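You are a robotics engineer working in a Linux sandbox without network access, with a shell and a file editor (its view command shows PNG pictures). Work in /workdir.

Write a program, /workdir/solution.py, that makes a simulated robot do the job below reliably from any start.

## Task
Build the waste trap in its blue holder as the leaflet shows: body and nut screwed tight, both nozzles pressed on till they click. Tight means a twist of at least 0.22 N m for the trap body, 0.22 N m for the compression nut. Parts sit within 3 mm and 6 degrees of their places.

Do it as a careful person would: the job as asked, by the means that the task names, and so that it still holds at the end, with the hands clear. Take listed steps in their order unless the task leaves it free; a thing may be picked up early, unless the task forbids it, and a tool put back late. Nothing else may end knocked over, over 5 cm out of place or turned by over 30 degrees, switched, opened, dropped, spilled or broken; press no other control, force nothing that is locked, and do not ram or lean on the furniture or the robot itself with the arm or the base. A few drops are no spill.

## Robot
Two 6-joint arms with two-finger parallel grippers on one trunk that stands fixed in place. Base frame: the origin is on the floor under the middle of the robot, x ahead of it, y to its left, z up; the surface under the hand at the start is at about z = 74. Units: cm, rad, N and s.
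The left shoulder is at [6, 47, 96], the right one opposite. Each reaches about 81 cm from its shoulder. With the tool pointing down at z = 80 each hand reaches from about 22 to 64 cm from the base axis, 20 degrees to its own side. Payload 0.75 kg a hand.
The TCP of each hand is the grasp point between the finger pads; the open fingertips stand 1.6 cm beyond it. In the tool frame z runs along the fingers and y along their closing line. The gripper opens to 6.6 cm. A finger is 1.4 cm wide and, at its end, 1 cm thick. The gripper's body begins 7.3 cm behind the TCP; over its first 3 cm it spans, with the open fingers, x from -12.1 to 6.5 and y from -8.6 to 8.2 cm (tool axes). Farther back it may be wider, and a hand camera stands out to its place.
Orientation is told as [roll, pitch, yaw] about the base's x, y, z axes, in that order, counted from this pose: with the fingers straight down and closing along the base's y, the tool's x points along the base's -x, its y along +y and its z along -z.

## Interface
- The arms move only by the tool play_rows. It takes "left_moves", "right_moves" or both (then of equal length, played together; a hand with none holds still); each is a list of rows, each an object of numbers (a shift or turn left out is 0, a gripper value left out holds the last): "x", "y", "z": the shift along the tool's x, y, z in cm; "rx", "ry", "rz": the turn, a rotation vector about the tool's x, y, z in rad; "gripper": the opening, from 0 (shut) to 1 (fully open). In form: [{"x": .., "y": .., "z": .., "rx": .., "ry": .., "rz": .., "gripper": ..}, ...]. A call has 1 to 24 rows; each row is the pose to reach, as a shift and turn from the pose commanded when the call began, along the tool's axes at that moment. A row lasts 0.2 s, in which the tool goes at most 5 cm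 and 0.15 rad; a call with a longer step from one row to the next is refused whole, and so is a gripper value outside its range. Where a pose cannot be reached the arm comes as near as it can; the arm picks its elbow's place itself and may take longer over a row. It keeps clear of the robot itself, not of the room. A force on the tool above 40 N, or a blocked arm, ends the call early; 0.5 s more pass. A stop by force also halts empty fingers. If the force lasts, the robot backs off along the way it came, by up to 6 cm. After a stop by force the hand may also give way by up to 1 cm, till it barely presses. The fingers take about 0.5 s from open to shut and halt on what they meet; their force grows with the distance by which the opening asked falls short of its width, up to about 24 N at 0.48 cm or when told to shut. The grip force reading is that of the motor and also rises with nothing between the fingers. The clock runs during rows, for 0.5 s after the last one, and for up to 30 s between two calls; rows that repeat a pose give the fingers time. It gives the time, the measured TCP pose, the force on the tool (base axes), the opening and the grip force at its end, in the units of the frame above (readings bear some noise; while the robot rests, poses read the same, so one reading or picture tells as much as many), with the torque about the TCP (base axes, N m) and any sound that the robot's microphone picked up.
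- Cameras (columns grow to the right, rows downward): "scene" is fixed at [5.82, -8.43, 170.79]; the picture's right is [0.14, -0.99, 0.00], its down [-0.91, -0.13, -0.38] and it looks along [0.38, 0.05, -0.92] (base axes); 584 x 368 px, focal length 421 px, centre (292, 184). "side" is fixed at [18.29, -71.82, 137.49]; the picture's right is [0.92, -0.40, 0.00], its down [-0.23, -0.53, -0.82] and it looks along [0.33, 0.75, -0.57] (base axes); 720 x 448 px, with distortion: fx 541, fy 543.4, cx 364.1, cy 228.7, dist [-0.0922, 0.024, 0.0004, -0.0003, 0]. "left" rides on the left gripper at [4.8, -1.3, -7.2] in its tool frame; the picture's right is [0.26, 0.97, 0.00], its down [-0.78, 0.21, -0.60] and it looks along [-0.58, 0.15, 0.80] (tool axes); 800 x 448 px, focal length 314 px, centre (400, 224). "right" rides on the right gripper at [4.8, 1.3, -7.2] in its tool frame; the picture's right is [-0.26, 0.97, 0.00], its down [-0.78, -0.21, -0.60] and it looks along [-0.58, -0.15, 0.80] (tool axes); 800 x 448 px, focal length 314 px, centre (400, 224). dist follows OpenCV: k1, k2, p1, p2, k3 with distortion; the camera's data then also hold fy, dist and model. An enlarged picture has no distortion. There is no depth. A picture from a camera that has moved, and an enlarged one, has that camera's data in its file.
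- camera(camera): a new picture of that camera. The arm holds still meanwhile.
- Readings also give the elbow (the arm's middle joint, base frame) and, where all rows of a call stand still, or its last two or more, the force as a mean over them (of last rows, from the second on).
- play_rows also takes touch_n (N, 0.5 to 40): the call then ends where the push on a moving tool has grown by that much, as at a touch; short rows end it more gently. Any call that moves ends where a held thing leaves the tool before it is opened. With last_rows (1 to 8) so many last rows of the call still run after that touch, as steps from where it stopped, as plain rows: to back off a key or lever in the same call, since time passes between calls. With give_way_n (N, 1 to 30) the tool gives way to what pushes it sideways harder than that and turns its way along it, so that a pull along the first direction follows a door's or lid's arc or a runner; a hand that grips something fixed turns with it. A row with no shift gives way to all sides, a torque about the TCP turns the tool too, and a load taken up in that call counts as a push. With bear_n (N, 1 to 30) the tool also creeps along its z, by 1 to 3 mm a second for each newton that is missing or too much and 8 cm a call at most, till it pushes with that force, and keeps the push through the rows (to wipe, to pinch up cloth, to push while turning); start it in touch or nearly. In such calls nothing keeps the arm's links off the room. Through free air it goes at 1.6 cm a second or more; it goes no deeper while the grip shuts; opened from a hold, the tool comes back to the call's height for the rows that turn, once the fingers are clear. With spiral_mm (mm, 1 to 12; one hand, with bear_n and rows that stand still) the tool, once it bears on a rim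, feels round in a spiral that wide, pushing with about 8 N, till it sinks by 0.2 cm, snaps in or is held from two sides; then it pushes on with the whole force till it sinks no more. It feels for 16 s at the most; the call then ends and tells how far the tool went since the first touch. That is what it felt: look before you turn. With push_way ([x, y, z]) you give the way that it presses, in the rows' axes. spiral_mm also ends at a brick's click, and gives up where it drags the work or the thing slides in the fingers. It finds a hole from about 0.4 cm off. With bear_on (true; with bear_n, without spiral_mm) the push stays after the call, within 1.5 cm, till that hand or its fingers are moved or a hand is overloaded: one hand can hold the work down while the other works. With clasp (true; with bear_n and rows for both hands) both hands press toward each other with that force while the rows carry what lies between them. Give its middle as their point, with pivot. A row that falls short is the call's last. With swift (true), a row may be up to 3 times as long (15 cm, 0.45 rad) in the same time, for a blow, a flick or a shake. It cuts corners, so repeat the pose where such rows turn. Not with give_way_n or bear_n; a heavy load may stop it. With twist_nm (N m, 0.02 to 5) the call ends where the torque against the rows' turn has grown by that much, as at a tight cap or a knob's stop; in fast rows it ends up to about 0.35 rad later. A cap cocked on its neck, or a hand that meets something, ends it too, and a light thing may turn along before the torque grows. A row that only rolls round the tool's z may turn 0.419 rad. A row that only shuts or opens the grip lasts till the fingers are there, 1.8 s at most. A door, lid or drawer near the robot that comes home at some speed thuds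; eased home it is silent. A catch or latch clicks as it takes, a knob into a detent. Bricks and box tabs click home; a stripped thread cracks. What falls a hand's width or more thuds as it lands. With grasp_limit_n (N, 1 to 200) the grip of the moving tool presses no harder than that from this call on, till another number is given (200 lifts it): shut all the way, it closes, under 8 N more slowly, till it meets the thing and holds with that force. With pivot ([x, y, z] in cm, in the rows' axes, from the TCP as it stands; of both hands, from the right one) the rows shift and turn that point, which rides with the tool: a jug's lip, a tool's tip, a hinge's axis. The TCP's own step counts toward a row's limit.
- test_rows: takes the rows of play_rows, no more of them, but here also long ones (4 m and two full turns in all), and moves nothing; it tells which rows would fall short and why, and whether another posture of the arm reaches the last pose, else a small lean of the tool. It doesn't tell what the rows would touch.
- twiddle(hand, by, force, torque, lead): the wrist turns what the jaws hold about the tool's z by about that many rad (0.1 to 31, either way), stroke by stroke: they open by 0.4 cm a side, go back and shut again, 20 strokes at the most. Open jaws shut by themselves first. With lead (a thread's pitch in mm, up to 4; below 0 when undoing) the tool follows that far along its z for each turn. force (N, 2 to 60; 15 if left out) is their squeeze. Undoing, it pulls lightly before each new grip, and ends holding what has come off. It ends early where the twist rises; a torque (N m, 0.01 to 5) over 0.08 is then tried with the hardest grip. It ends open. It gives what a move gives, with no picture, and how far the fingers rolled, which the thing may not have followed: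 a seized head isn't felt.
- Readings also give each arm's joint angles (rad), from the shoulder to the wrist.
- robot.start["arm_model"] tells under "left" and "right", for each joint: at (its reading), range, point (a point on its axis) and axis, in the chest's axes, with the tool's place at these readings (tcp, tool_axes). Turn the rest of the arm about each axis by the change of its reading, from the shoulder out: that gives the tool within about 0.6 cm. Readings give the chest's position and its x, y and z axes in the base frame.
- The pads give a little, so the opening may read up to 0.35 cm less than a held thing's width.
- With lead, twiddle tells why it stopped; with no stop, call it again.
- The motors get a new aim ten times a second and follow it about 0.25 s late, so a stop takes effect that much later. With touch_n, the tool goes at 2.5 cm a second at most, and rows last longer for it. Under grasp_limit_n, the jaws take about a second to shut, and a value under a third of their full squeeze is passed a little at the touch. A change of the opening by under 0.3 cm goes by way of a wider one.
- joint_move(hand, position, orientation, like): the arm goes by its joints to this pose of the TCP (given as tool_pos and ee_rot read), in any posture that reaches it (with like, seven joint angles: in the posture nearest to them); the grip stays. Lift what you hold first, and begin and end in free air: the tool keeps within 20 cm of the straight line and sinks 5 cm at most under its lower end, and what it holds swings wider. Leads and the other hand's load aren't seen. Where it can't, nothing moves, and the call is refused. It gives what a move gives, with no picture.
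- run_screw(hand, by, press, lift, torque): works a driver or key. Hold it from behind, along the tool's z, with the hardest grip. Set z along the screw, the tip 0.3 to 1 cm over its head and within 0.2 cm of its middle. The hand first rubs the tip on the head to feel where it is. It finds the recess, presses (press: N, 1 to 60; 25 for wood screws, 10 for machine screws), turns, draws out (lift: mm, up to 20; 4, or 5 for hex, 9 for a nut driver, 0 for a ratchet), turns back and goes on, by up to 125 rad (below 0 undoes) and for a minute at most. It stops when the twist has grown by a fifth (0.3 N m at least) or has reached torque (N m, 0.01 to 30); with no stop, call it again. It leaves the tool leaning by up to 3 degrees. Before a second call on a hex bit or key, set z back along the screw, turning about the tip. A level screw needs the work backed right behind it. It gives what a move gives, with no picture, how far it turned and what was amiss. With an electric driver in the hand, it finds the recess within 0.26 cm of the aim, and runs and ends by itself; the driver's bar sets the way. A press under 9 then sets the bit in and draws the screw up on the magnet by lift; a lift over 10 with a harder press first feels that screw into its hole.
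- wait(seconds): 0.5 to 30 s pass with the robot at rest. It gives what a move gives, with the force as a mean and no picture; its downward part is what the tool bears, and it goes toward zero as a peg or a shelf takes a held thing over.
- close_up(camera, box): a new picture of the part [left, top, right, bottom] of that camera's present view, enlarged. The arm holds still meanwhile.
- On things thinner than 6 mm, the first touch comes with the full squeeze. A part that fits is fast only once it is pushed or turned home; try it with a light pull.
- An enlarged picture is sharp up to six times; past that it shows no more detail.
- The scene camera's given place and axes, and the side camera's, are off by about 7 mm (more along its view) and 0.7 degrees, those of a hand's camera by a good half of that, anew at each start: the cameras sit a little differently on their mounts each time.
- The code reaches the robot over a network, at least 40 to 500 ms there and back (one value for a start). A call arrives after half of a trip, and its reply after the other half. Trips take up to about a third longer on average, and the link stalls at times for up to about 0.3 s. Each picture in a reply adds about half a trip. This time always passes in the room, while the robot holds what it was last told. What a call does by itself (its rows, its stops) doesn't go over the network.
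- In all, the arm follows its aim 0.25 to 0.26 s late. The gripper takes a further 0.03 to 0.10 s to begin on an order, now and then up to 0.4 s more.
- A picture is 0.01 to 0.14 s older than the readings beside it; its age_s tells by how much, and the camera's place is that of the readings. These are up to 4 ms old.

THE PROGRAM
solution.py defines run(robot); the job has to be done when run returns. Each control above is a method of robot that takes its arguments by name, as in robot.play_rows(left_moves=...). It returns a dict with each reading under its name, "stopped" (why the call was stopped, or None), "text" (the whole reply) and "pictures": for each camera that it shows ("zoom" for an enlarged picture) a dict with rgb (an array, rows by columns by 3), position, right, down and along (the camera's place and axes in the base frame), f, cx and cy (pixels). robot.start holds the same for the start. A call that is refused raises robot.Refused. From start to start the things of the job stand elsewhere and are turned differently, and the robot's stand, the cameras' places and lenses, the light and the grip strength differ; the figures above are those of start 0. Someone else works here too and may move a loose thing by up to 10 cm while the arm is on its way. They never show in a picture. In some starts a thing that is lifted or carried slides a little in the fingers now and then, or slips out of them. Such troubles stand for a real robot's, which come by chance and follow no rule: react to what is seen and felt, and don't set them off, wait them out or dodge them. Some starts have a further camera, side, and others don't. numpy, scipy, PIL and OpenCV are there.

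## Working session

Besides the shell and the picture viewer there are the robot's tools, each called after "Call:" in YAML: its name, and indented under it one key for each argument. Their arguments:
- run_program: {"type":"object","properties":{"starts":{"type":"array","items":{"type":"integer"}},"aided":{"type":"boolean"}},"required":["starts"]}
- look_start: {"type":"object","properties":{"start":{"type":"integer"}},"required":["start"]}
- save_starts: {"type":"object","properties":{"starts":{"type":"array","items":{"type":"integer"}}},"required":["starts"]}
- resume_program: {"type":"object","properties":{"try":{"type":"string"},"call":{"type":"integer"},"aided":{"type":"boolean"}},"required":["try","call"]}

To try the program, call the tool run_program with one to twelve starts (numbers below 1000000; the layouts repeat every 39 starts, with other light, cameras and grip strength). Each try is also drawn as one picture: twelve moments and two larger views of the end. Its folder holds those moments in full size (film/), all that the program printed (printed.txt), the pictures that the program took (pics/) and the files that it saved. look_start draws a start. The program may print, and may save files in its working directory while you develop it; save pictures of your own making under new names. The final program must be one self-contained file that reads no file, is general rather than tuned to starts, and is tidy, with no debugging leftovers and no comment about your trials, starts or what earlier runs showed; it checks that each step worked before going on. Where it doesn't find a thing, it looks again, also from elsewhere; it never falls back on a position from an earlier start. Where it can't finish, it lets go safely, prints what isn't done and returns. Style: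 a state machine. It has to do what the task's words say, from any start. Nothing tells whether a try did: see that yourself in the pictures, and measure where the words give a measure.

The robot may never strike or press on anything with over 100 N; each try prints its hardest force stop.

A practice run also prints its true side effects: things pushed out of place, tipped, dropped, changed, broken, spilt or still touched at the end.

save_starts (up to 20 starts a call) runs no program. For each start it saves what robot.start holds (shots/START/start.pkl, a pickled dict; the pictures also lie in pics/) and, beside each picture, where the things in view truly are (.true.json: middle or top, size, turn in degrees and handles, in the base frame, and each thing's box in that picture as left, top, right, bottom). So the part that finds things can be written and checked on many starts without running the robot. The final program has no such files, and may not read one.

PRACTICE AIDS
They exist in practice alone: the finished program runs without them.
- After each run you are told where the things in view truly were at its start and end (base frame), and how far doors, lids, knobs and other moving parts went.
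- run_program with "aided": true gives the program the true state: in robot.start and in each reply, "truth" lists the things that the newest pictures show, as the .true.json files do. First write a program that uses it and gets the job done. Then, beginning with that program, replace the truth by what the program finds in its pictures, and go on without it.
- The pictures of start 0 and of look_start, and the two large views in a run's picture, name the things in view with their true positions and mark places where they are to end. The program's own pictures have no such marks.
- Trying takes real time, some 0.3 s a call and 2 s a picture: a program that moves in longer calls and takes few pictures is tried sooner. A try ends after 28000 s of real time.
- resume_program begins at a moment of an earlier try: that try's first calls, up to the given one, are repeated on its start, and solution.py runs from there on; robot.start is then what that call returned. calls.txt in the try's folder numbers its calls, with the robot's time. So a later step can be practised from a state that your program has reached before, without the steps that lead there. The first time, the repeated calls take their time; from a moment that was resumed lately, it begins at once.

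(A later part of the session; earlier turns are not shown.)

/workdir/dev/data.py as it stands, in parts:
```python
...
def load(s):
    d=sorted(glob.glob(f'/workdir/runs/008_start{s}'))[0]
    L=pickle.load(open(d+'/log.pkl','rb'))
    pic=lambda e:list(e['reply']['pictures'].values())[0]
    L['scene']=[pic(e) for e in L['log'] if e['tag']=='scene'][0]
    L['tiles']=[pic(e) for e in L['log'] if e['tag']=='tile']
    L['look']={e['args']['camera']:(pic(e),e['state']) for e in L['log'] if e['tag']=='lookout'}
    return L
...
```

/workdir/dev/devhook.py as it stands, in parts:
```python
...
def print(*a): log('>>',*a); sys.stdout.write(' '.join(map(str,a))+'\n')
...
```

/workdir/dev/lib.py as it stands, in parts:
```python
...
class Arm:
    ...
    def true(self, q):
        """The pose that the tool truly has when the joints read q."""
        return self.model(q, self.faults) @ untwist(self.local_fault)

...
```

```bash
cd /workdir; ls runs/022_start18 | grep -v '^v_\|^ck_' ; ls runs/022_start18/film; cat runs/022_start18/printed.txt; grep 'truth' runs/022_start18/log.txt | tail -1; sed -n '/^screw \[123/,/^release \[177/p' runs/022_start18/log.txt | cut -c1-200
```

```text
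calls.txt
film
film.png
log.txt
pics
printed.txt
solution.py
00_0s.png
01_59s.png
02_115s.png
03_162s.png
04_228s.png
05_322s.png
06_513s.png
07_655s.png
08_777s.png
09_908s.png
10_1119s.png
11_1288s.png
Setback: the fingers haven't got the nut as they should
Setback: the fingers haven't got the nut as they should
Setback: the fingers haven't got the nut as they should
The trap is built.
  . truth bottom [ 0.3 -0.1] 75.2 t0 y-150; catcher [ 0.4 -0.1] 77.3 t0 y175; seal [ 0.3 -0.1] 79.2 t0 y-123; cone [ 0.4 -0.1] 87.1 t0 y-16; pipe [ 0.4 -0.1] 83.7 t0 y-84; valve [-0.1  4.7] 91.7 t0 y-99; valve [ 0.9 -4.8] 91.7 t0 y107; washer [ 0.4 -0.1] 94.5 t0 y-77; body [ 0.6 -1.7] 79.7 t0 y-82; nut [ 0.3 -0.1] 86.2 t0 y-136; nozzle [-0.1  4.6] 92.3 t1 y-23; nozzle [ 0.8 -4.9] 92.3 t1 y-105;
screw [123] t=285 body
  . look 126 l [ 0.04  0.07 -0.02] [-0.2 -0.2  0.1] 
  . grip 4.3 of 4.4 [ 0.02 -0.12  0.02]
  . wind 4.50 got 4.49 M 0.09 [-0.15  0.54  4.97] lean 1.5 yaw -152 F [ 2. -2. 12.] op 4.3
  . wind 0.91 got 0.91 M 0.11 [0.08 0.3  4.9 ] lean 0.8 yaw 156 F [-6.  8.  9.] op 4.3
  . look 139 l [ 0.05  0.05 -0.01] [-0.  -0.2  0.1] body[ 0.   -0.01  0.16] [0.1 0.  1.6] nut[ 0.07 -0.17 -0.  ] [ 0.  0. -0.]
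  . grip 4.31 of 4.4 [-0.06  0.1  -0.04]
  . wind 4.50 got 4.49 M 0.11 [-0.2   0.46  4.77] lean 1.0 yaw -100 F [ 0. -2. 12.] op 4.28
  . wind 0.91 got 0.90 M 0.09 [0.02 0.38 4.71] lean 0.4 yaw -152 F [-4.  4.  9.] op 4.28
  . look 153 l [0.04 0.01 0.02] [ 0.  -0.1  0.1] body[-0.    0.01  0.21] [ 0.2  0.  -0.7]
  . grip 4.34 of 4.4 [-0.11  0.06  0.14]
  . wind 4.50 got 4.49 M 0.08 [-0.21  0.33  4.68] lean 1.2 yaw -50 F [ 1. -2. 10.] op 4.34
  . wind 0.91 got 0.91 M 0.06 [-0.08  0.32  4.65] lean 1.0 yaw -102 F [ 1. -1. 11.] op 4.34
  . look 166 l [ 0.    0.01 -0.01] [ 0. -0.  0.] 
  . grip 4.35 of 4.4 [-0.31  0.   -0.08]
  . wind 2.71 got 2.69 M 0.04 [-0.15  0.02  4.57] lean 0.9 yaw 103 F [ 2. -3.  7.] op 4.35
  . wind 0.80 got 0.80 M 0.03 [-0.23  0.16  4.52] lean 0.9 yaw 57 F [ 3. -5.  9.] op 4.35
  . wind 0.80 got 0.80 M 0.08 [-0.2   0.28  4.47] lean 0.9 yaw 11 F [ 0. -2.  8.] op 4.35
  . wind 0.80 got 0.78 M 0.32 [-0.13  0.28  4.43] lean 0.8 yaw -33 F [-9. 10.  4.] op 4.35
  tighten True by 0.027 M 0.40 [-0.14  0.28  4.43] lean 0.7 yaw -35 F [-6.  6.  7.] op 4.35
release [177] t=428 body
```

View /workdir/start0/pics/000_side.png

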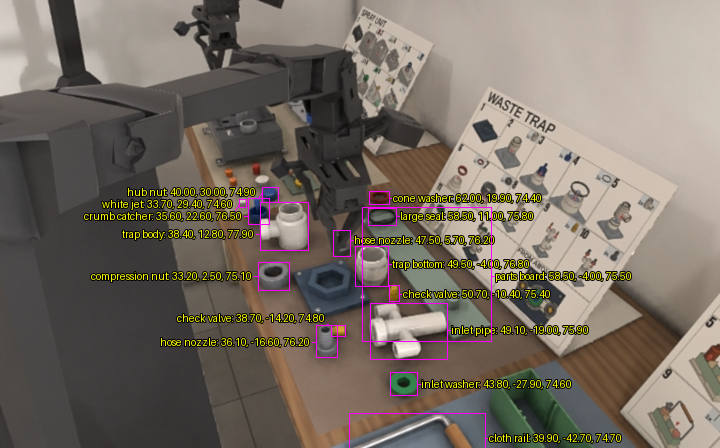

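View /workdir/runs/022_start18/film.png

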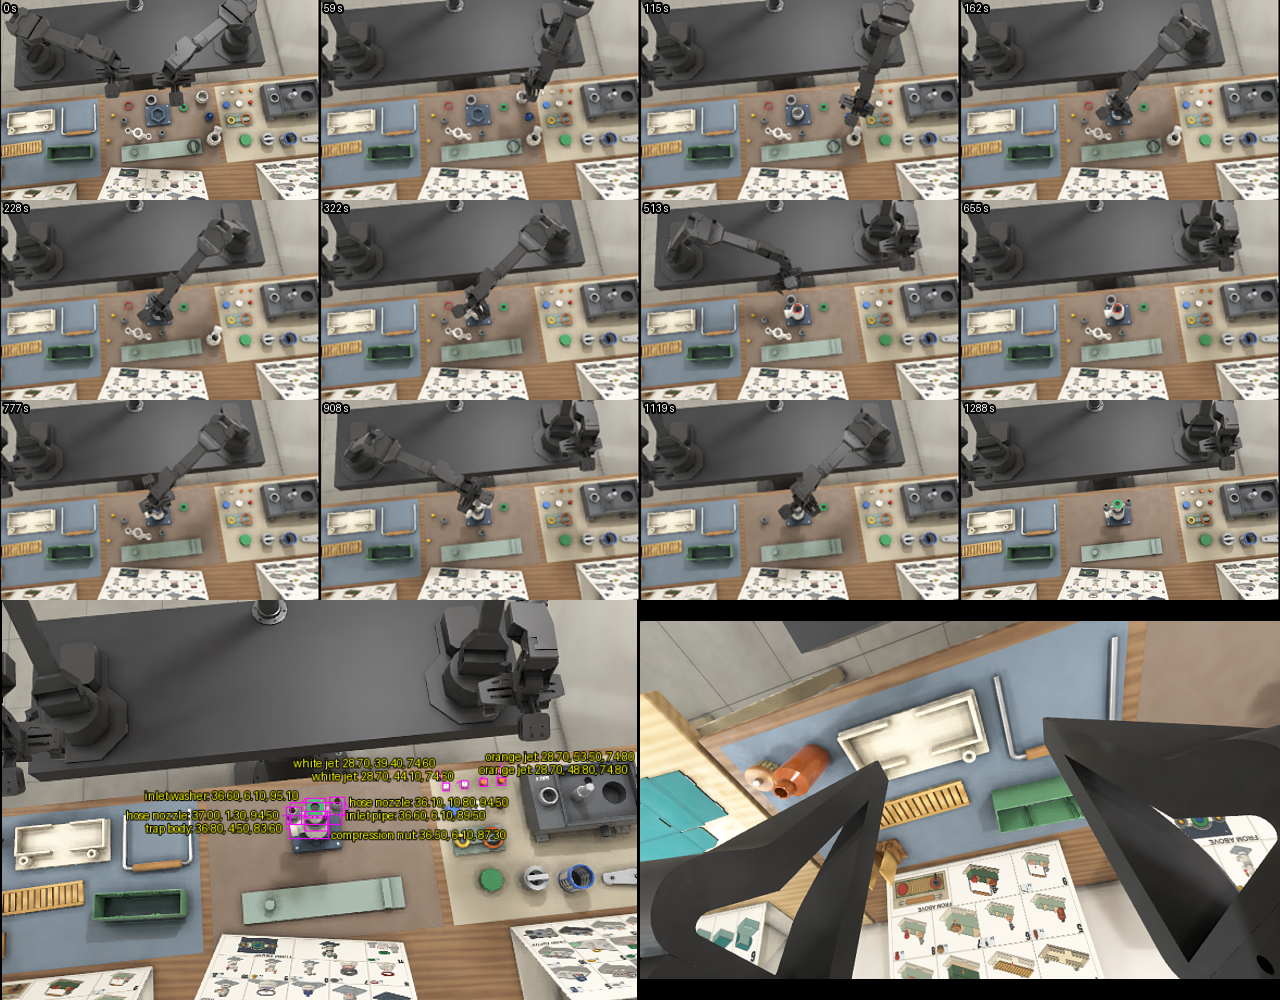

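```bash
cd /workdir; python3 - <<'E'
import json
d=json.load(open('shots/18/pics/000_scene.true.json')) if __import__('os').path.exists('shots/18/pics/000_scene.true.json') else None
import glob
print(glob.glob('shots/18/**',recursive=True))
print(json.dumps(d)[:3000] if d else '')
E
sed -n '/^screw \[312/,/^release \[356/p' runs/022_start18/log.txt | cut -c1-200;  sed -n '/^insert \[381/,/^release \[394/p' runs/022_start18/log.txt | cut -c1-200; sed -n '/^hover \[462/,/^choose \[518/p' runs/022_start18/log.txt | cut -c1-200
```

```text
['shots/18/', 'shots/18/start.pkl', 'shots/18/pics', 'shots/18/pics/000_scene.png', 'shots/18/pics/000_left.json', 'shots/18/pics/000_left.png', 'shots/18/pics/000_side.true.json', 'shots/18/pics/000_scene.json', 'shots/18/pics/000_scene.true.json', 'shots/18/pics/000_right.true.json', 'shots/18/pics/000_right.png', 'shots/18/pics/000_left.true.json', 'shots/18/pics/000_side.json', 'shots/18/pics/000_right.json', 'shots/18/pics/000_side.png']
{"time_s": 0.0, "things": [{"name": "trap bottom", "centre": [30.4, 28.3, 76.8], "size": [5.6, 5.6, 5.6], "yaw": 131.0, "tilt": 0, "foot_top_z": [74.0, 79.6], "box": [359, 167, 381, 191]}, {"name": "crumb catcher", "centre": [40.1, 30.7, 76.5], "size": [4.0, 4.0, 5.0], "yaw": -155.0, "tilt": 0, "foot_top_z": [74.0, 79.0], "box": [375, 207, 391, 223]}, {"name": "large seal", "centre": [53.5, 21.0, 75.8], "size": [5.8, 5.8, 0.5], "yaw": -90.0, "tilt": 0, "foot_top_z": [75.6, 76.1], "box": [343, 258, 365, 281]}, {"name": "cone washer", "centre": [30.2, -8.0, 74.4], "size": [4.3, 4.3, 0.9], "yaw": -29.0, "tilt": 0, "foot_top_z": [74.0, 74.9], "box": [227, 187, 243, 203]}, {"name": "inlet pipe", "centre": [45.9, -3.8, 79.7], "size": [12.1, 4.2, 11.5], "yaw": -112.0, "tilt": 0, "foot_top_z": [74.0, 85.5],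 "box": [228, 235, 277, 258]}, {"name": "check valve", "centre": [34.6, -15.8, 75.4], "size": [1.6, 1.6, 2.8], "yaw": -118.0, "tilt": 0, "foot_top_z": [74.0, 76.8], "box": [203, 210, 210, 217]}, {"name": "check valve", "centre": [46.6, -18.6, 75.4], "size": [1.6, 1.6, 2.8], "yaw": 67.0, "tilt": 0, "foot_top_z": [74.0, 76.8], "box": [195, 256, 202, 263]}, {"name": "inlet washer", "centre": [33.9, 18.9, 74.6], "size": [4.0, 4.0, 1.2], "yaw": -156.0, "tilt": 0, "foot_top_z": [74.0, 75.2], "box": [328, 190, 343, 205]}, {"name": "trap body", "centre": [49.9, 31.5, 77.9], "size": [8.9, 5.8, 7.8], "yaw": 146.0, "tilt": 0, "foot_top_z": [74.0, 81.8], "box": [378, 231, 408, 269]}, {"name": "compression nut", "centre": [28.8, 3.5, 75.1], "size": [5.3, 5.3, 2.2], "yaw": -10.0, "tilt": 0, "foot_top_z": [74.0, 76.2], "box": [266, 174, 286, 195]}, {"name": "hose nozzle", "centre": [45.7, 7.0, 76.2], "size": [3.2, 3.2, 4.4], "yaw": 47.0, "tilt": 0, "foot_top_z": [74.0, 78.4], "box": [290, 239, 302, 252]}, {"name": "hose nozzle", "centre": [37.9, -10.4, 76.2], "size": [3.2, 3.2, 4.4], "yaw": -118.0, "tilt": 0, "foot_top_z": [74.0, 78.4], "box": [221, 217, 234, 230]}, {"name": "parts board", "centre": [53.5, 6.0, 75.5], "size": [38.0, 7.2, 3.0], "yaw": -90.0, "tilt": 0, "foot_top_z": [74.0, 77.0], "box": [221, 254, 371, 299]}, {"name": "cloth rail", "centre": [34.9, -32.7, 74.7], "size": [16.8, 1.8, 14.4], "yaw": -90.0, "tilt": 88, "foot_top_z": [73.5, 75.8], "box": [111, 192, 175, 250]}, {"name": "hub nut", "centre": [35.0, 40.0, 74.9], "size": [3.3, 3.3, 1.8], "yaw": -90.0, "tilt": 0, "foot_top_z": [74.0, 75.8], "box": [407, 187, 421, 200]}, {"name": "white jet", "centre": [28.7, 39.4, 74.6], "size": [1.6, 1.6, 1.3], "yaw": -90.0, "tilt": 0, "foot_top_z": [74.0, 75.3], "box": [405, 168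, 411, 175]}]}
screw [312] t=716 nut
  . look 315 l [-0.   -0.01  0.  ] [-0.  -0.1  0. ] 
  . grip 5.19 of 5.28 [-0.06 -0.19 -0.29]
  . wind 4.50 got 4.50 M 0.05 [ 0.26 -0.22  6.9 ] lean 0.6 yaw 163 F [ 4. -5. 10.] op 5.19
  . wind 0.90 got 0.90 M 0.05 [ 0.07 -0.22  6.87] lean 0.5 yaw 112 F [-2.  2.  7.] op 5.19
  . look 330 l [0.01 0.02 0.03] [-0.  -0.1 -0. ] 
  . grip 5.18 of 5.28 [ 0.01  0.01 -0.34]
  . wind 4.50 got 4.49 M 0.08 [ 0.24 -0.17  6.61] lean 0.3 yaw -148 F [ 3. -4.  8.] op 5.18
  . wind 0.91 got 0.90 M 0.03 [ 0.2  -0.24  6.56] lean 0.1 yaw 160 F [-5.  5.  5.] op 5.18
  . look 342 l [-0.01  0.   -0.02] [-0.  -0.1 -0. ] 
  . grip 5.14 of 5.28 [-0.06  0.16 -0.17]
  . wind 4.50 got 4.49 M 0.05 [ 0.17 -0.15  6.41] lean 0.9 yaw -98 F [-4.  4.  7.] op 5.14
   ! [348] stopped in row 16 (left hand): the torque grew by the amount asked | 
  . wind 0.80 got 0.50 M 0.02 [ 0.2  -0.11  6.39] lean 1.0 yaw -126 F [ 3. -4.  2.] op 5.14
  tighten True by 0.091 M 0.40 [ 0.19 -0.13  6.4 ] lean 1.0 yaw -132 F [-2.  1. -0.] op 5.14
release [356] t=822 nut
insert [381] t=880 pipe
  . touch [-0.05  0.06  8.02] lean 0.3 yaw 90 F [11. 18.  2.] op 4.05
  . touch [-0.11  0.2   7.42] lean 0.4 yaw 90 F [10. 20.  3.] op 4.05
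  . touch [-0.08  0.15  6.83] lean 0.3 yaw 90 F [ 6.  9. -1.] op 4.05
  . touch [-0.2   0.13  6.11] lean 0.6 yaw 90 F [ 8. 14. -1.] op 4.05
  . touch [-0.02  0.09  5.34] lean 0.1 yaw 90 F [ -8. -12.  -2.] op 4.05
  . touch [-0.08  0.13  4.6 ] lean 0.4 yaw 90 F [12. 22.  3.] op 4.05
  . touch [-0.2   0.16  4.02] lean 0.6 yaw 90 F [ 0. -0.  4.] op 4.05
  . touch [-0.47  0.39  4.04] lean 1.3 yaw 89 F [ 3.  7. 10.] op 4.06
  . touch [-0.34  0.42  4.02] lean 1.4 yaw 89 F [0. 2. 4.] op 4.06
  . touch [-0.38  0.41  4.03] lean 1.3 yaw 89 F [ 7. 14. 10.] op 4.06
  . touch [-0.37  0.39  4.  ] lean 1.8 yaw 89 F [ 7. 11.  9.] op 4.06
  . touch [-0.58  0.49  4.02] lean 1.7 yaw 90 F [ -6. -10.   7.] op 4.06
  . look 394 r [ 0.01 -0.03  0.01] [-0.1 -0.   0. ] pipe[-0.46  0.26  0.02] [1.3 2.3 1.1]
  . pin pipe 0.47
  . after [-0.18  0.14  4.06] lean 0.9 yaw 91 F [ -6. -10.   7.] op 4.06
release [394] t=918 pipe
hover [462] t=1076 nozzle
  . look 466 l [ 0.05 -0.02 -0.02] [-0.1 -0.1 -0. ] leaflet[-0.13  0.01 -0.  ] [ 0.  0. -0.]
  . pin nozzle 0.43
  . look 468 l [ 0.01  0.   -0.01] [-0.  0. -0.] 
  . pin nozzle 0.42
  . after [ 0.04 -0.04 11.5 ] lean 0.1 yaw -75 F [-0.  1. -1.] op 1.82
insert [469] t=1096 nozzle
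  . touch [-0.04 -0.01 10.39] lean 0.2 yaw -75 F [-3.  3. -6.] op 1.82
  . touch [-0.01  0.04  9.52] lean 0.2 yaw -75 F [-1. -0. -5.] op 1.82
  . touch [ 0.09 -0.06  9.11] lean 0.2 yaw -75 F [-4.  7. -6.] op 1.82
  . touch [ 0.02 -0.16  8.92] lean 0.4 yaw -75 F [-4.  6. -6.] op 1.82
   ! [474]  | heard: snap
  . touch [ 0.05 -0.01  8.72] lean 0.3 yaw -75 F [-6.  7. -4.] op 1.82
  . touch [ 0.13 -0.07  8.43] lean 0.6 yaw -75 F [-2.  1. -1.] op 1.82
  . after [ 0.13 -0.07  8.43] lean 0.6 yaw -75 F [-2.  1. -1.] op 1.82
press [475] t=1116 nozzle
  . touch [ 0.11 -0.06  8.43] lean 0.5 yaw -75 F [-10.  12.   4.] op 1.82
  . touch [ 0.17 -0.1   8.38] lean 0.8 yaw -75 F [-2.  3. 16.] op 1.82
  . touch [ 0.13 -0.17  8.38] lean 1.3 yaw -75 F [-4.  7. 20.] op 1.82
  . touch [ 0.1  -0.28  8.35] lean 1.7 yaw -75 F [ 0.  1. 30.] op 1.82
  . touch [ 0.13 -0.32  8.32] lean 2.2 yaw -76 F [-4.  8. 31.] op 1.82
  . after [ 0.13 -0.32  8.32] lean 2.2 yaw -76 F [-4.  8. 31.] op 1.82
release [480] t=1128 nozzle
check [484] t=1134 nozzle
  . look 485 l [ 0.   -0.04 -0.  ] [-0. -0. -0.] nozzle[0.03 0.05 0.17] [ 0.5  0.7 -0. ]
  . pin nozzle 0.45
  seated nozzle [-0.02 -0.05  8.54] lean 0.8 yaw -77 (seat 8.5)
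  . truth bottom [ 0.3 -0.2] 75.2 t0 y-150; catcher [ 0.4 -0.2] 77.3 t0 y174; seal [ 0.3 -0.2] 79.2 t0 y-123; cone [ 0.4 -0.2] 87.1 t0 y-17; pipe [ 0.4 -0.2] 83.6 t1 y-90; valve [0.3 4.6] 91.7 t1 y-10
choose [485] t=1134 nozzle
  plan right score -0.10 pitch 11 detour False from [ 37.54 -10.24  76.2 ] lean 0 to [36.35  1.43 92.26] cpu 1.4
fetch [485] t=1134 nozzle
  . look 488 r [ 0.02 -0.03 -0.  ] [-0.1 -0.1  0.1] 
  . pin nozzle 0.43
  . look 490 r [0.02 0.03 0.02] [ 0.  0. -0.] 
  . pin nozzle 0.45
  . grip 1.87 of 2.08 [ 0.06  0.   -0.01]
  . look 496 r [-0.01 -0.01 -0.02] [0. 0. 0.] 
  . pin nozzle 0.32
hover [496] t=1161 nozzle
  . look 500 r [ 0.01 -0.01  0.03] [ 0. -0.  0.] 
  . pin nozzle 0.32
  . look 502 r [-0.01 -0.01  0.01] [0. 0. 0.] 
  . pin nozzle 0.32
  . after [ 0.02  0.05 11.19] lean 0.2 yaw 15 F [ 2.  1. -3.] op 1.87
insert [503] t=1181 nozzle
  . touch [ 0.07  0.14 10.75] lean 0.4 yaw 15 F [11. 18.  3.] op 1.87
  . touch [ 0.1   0.17 10.03] lean 0.1 yaw 15 F [3. 5. 4.] op 1.86
  . touch [-0.02 -0.02  9.25] lean 0.1 yaw 15 F [4. 6. 5.] op 1.87
  . touch [-0.18 -0.17  8.75] lean 0.2 yaw 14 F [-0. -2.  3.] op 1.87
   ! [508]  | heard: snap
  . touch [-0.26 -0.44  8.35] lean 0.2 yaw 14 F [-6. -8. -1.] op 1.87
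  . after [-0.26 -0.44  8.35] lean 0.2 yaw 14 F [-6. -8. -1.] op 1.87
press [508] t=1197 nozzle
  . touch [-0.22 -0.42  8.34] lean 0.3 yaw 14 F [-3. -5.  5.] op 1.87
  . touch [-0.11 -0.58  8.34] lean 1.1 yaw 14 F [ 7.  7. 13.] op 1.87
  . touch [-0.05 -0.65  8.34] lean 1.5 yaw 15 F [ -7. -14.  10.] op 1.87
  . touch [-0.05 -0.74  8.35] lean 2.2 yaw 15 F [ 1. -4. 16.] op 1.87
  . touch [-0.08 -0.77  8.33] lean 2.6 yaw 15 F [ -8. -16.  15.] op 1.87
  . after [-0.08 -0.77  8.33] lean 2.6 yaw 15 F [ -8. -16.  15.] op 1.87
release [513] t=1209 nozzle
check [517] t=1216 nozzle
  . look 518 r [ 0.01 -0.02 -0.03] [-0. -0. -0.] 
  ? pin nozzle 0.13 -> 0.40 moved [0.44 0.12 0.19] lean 1->1
  seated nozzle [ 0.06 -0.52  8.63] lean 1.3 yaw 16 (seat 8.5)
  . truth bottom [ 0.3 -0.1] 75.2 t0 y-150; catcher [ 0.4 -0.1] 77.3 t0 y175; seal [ 0.3 -0.1] 79.2 t0 y-123; cone [ 0.4 -0.1] 87.1 t0 y-16; pipe [ 0.3 -0.1] 83.7 t0 y-83; valve [-0.3  4.7] 91.7 t0 y-
choose [518] t=1216 washer
```

```bash
cd /workdir/runs; for d in 014_* 019_* 020_* 021_* 022_*; do echo $d $(ls $d/pics | wc -l) $(stat -c %y $d/solution.py | cut -c12-19) first $(ls -tr $d/pics/*.png | head -1 | xargs stat -c %y | cut -c12-19) last $(ls -t $d/pics/*.png | head -1 | xargs stat -c %y | cut -c12-19) film $(stat -c %y $d/film.png | cut -c12-19) $(wc -l < $d/calls.txt); done; ls -l --time-style=full-iso 022_start18/ | awk '{print $7,$9}' | sort | head -8; head -30 022_start18/calls.txt; df -h /workdir | tail -1; du -sh /workdir/runs
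```

```text
014_start19 8 09:43:26 first 00:00:00 last 00:00:00 film 00:00:00 468
014_start2 8 09:43:25 first 00:00:00 last 00:00:00 film 00:00:00 468
014_start3 8 09:43:25 first 00:00:00 last 00:00:00 film 00:00:00 468
014_start9 8 09:43:26 first 00:00:00 last 00:00:00 film 00:00:00 468
019_start19 44 10:23:57 first 00:00:00 last 00:00:00 film 00:00:00 43
019_start3 60 10:23:58 first 00:00:00 last 00:00:00 film 00:00:00 84
019_start4 56 10:23:57 first 00:00:00 last 00:00:00 film 00:00:00 72
020_start18 74 10:32:57 first 00:00:00 last 00:00:00 film 00:00:00 112
020_start3 62 10:33:00 first 00:00:00 last 00:00:00 film 00:00:00 90
021_start3 34 10:39:57 first 00:00:00 last 00:00:00 film 00:00:00 190
022_start13 300 11:04:41 first 00:00:00 last 00:00:00 film 00:00:00 198
022_start18 234 11:04:41 first 00:00:00 last 00:00:00 film 00:00:00 544
 
00:00:00.000000000 calls.txt
00:00:00.000000000 film.png
11:04:41.739065669 solution.py
11:05:11.080929449 v_007.jpg
11:05:34.448930254 ck_011_choose.pkl
11:05:44.501401882 v_014.jpg
11:05:57.281242897 v_017.jpg
1 4.0 s play_rows
2 8.2 s play_rows
3 8.4 s camera
4 9.1 s close_up
5 9.4 s close_up
6 9.8 s close_up
7 10.2 s close_up
8 29.6 s play_rows
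9 33.4 s play_rows
10 34.2 s camera
11 36.7 s camera
12 44.9 s play_rows
13 48.7 s play_rows
14 48.9 s camera
15 58.7 s play_rows
16 61.0 s play_rows
17 61.3 s camera
18 65.2 s play_rows
19 65.5 s camera
20 69.5 s play_rows
21 71.1 s play_rows
22 72.7 s play_rows
23 75.1 s play_rows
24 75.3 s camera
25 81.5 s play_rows
26 83.6 s play_rows
27 83.9 s camera
28 88.3 s play_rows
29 88.5 s camera
30 91.3 s play_rows
/dev/vda        252G  3.0G   79G   4% /
934M	/workdir/runs
```

```bash
cd /workdir/runs; for d in 019_* 020_* 022_*; do echo $d; ls -l --time-style=full-iso $d/v_*.jpg | awk '{print substr($7,1,8),$9}' | sort | sed -n '1p;3p;$p' | tr '\n' ' '; echo; done; ls -l --time-style=full-iso 022_start18/v_*.jpg | awk '{print substr($7,1,8),$9}' | sed 's/022_start18.v_//;s/.jpg//' | tr '\n' ' '; awk '{print $4}' 022_start18/calls.txt | sort | uniq -c
```

```text
019_start19
10:24:56 019_start19/v_016.jpg 10:25:11 019_start19/v_020.jpg 10:26:13 019_start19/v_040.jpg 
019_start3
10:24:53 019_start3/v_014.jpg 10:25:08 019_start3/v_018.jpg 10:28:11 019_start3/v_084.jpg 
019_start4
10:24:57 019_start4/v_016.jpg 10:25:11 019_start4/v_020.jpg 10:27:36 019_start4/v_068.jpg 
020_start18
10:34:02 020_start18/v_014.jpg 10:34:19 020_start18/v_019.jpg 10:38:30 020_start18/v_108.jpg 
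020_start3
10:33:53 020_start3/v_014.jpg 10:34:05 020_start3/v_018.jpg 10:37:32 020_start3/v_090.jpg 
022_start13
11:05:05 022_start13/v_009.jpg 11:05:43 022_start13/v_018.jpg 11:13:59 022_start13/v_198.jpg 
022_start18
11:05:11 022_start18/v_007.jpg 11:05:57 022_start18/v_017.jpg 11:36:36 022_start18/v_543.jpg 
11:05:11 007 11:05:44 014 11:05:57 017 11:06:01 019 11:06:12 024 11:06:24 027 11:06:30 029 11:06:50 040 11:06:59 042 11:07:04 044 11:07:12 050 11:07:22 053 11:07:28 055 11:07:54 067 11:08:03 070 11:08:07 072 11:08:16 077 11:08:27 080 11:08:37 082 11:09:28 096 11:09:39 099 11:09:44 101 11:10:01 109 11:10:16 112 11:10:23 114 11:10:48 123 11:11:00 126 11:12:00 139 11:12:53 153 11:13:28 166 11:14:56 182 11:15:14 187 11:15:19 189 11:15:31 194 11:15:44 198 11:15:52 200 11:16:22 211 11:16:41 215 11:17:02 220 11:17:24 225 11:17:29 227 11:17:56 243 11:18:09 246 11:18:14 248 11:18:39 264 11:18:54 267 11:18:58 269 11:19:23 285 11:19:37 288 11:19:41 290 11:20:00 298 11:20:18 301 11:20:25 303 11:20:54 312 11:21:05 315 11:21:46 330 11:22:22 342 11:23:32 361 11:23:48 365 11:23:53 367 11:24:06 375 11:24:17 378 11:24:23 380 11:25:47 394 11:26:05 399 11:26:32 404 11:26:36 406 11:26:42 410 11:26:56 414 11:27:04 416 11:27:28 426 11:27:39 429 11:27:43 431 11:27:50 435 11:28:00 438 11:28:07 440 11:28:33 451 11:28:47 454 11:28:51 456 11:29:04 462 11:29:25 466 11:29:37 468 11:31:41 485 11:31:59 488 11:32:05 490 11:32:23 496 11:32:42 500 11:32:53 502 11:34:46 518 11:35:08 522 11:35:15 524 11:35:27 529 11:35:55 533 11:36:06 535 11:36:36 543      97 camera
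     16 close_up
    431 play_rows
```

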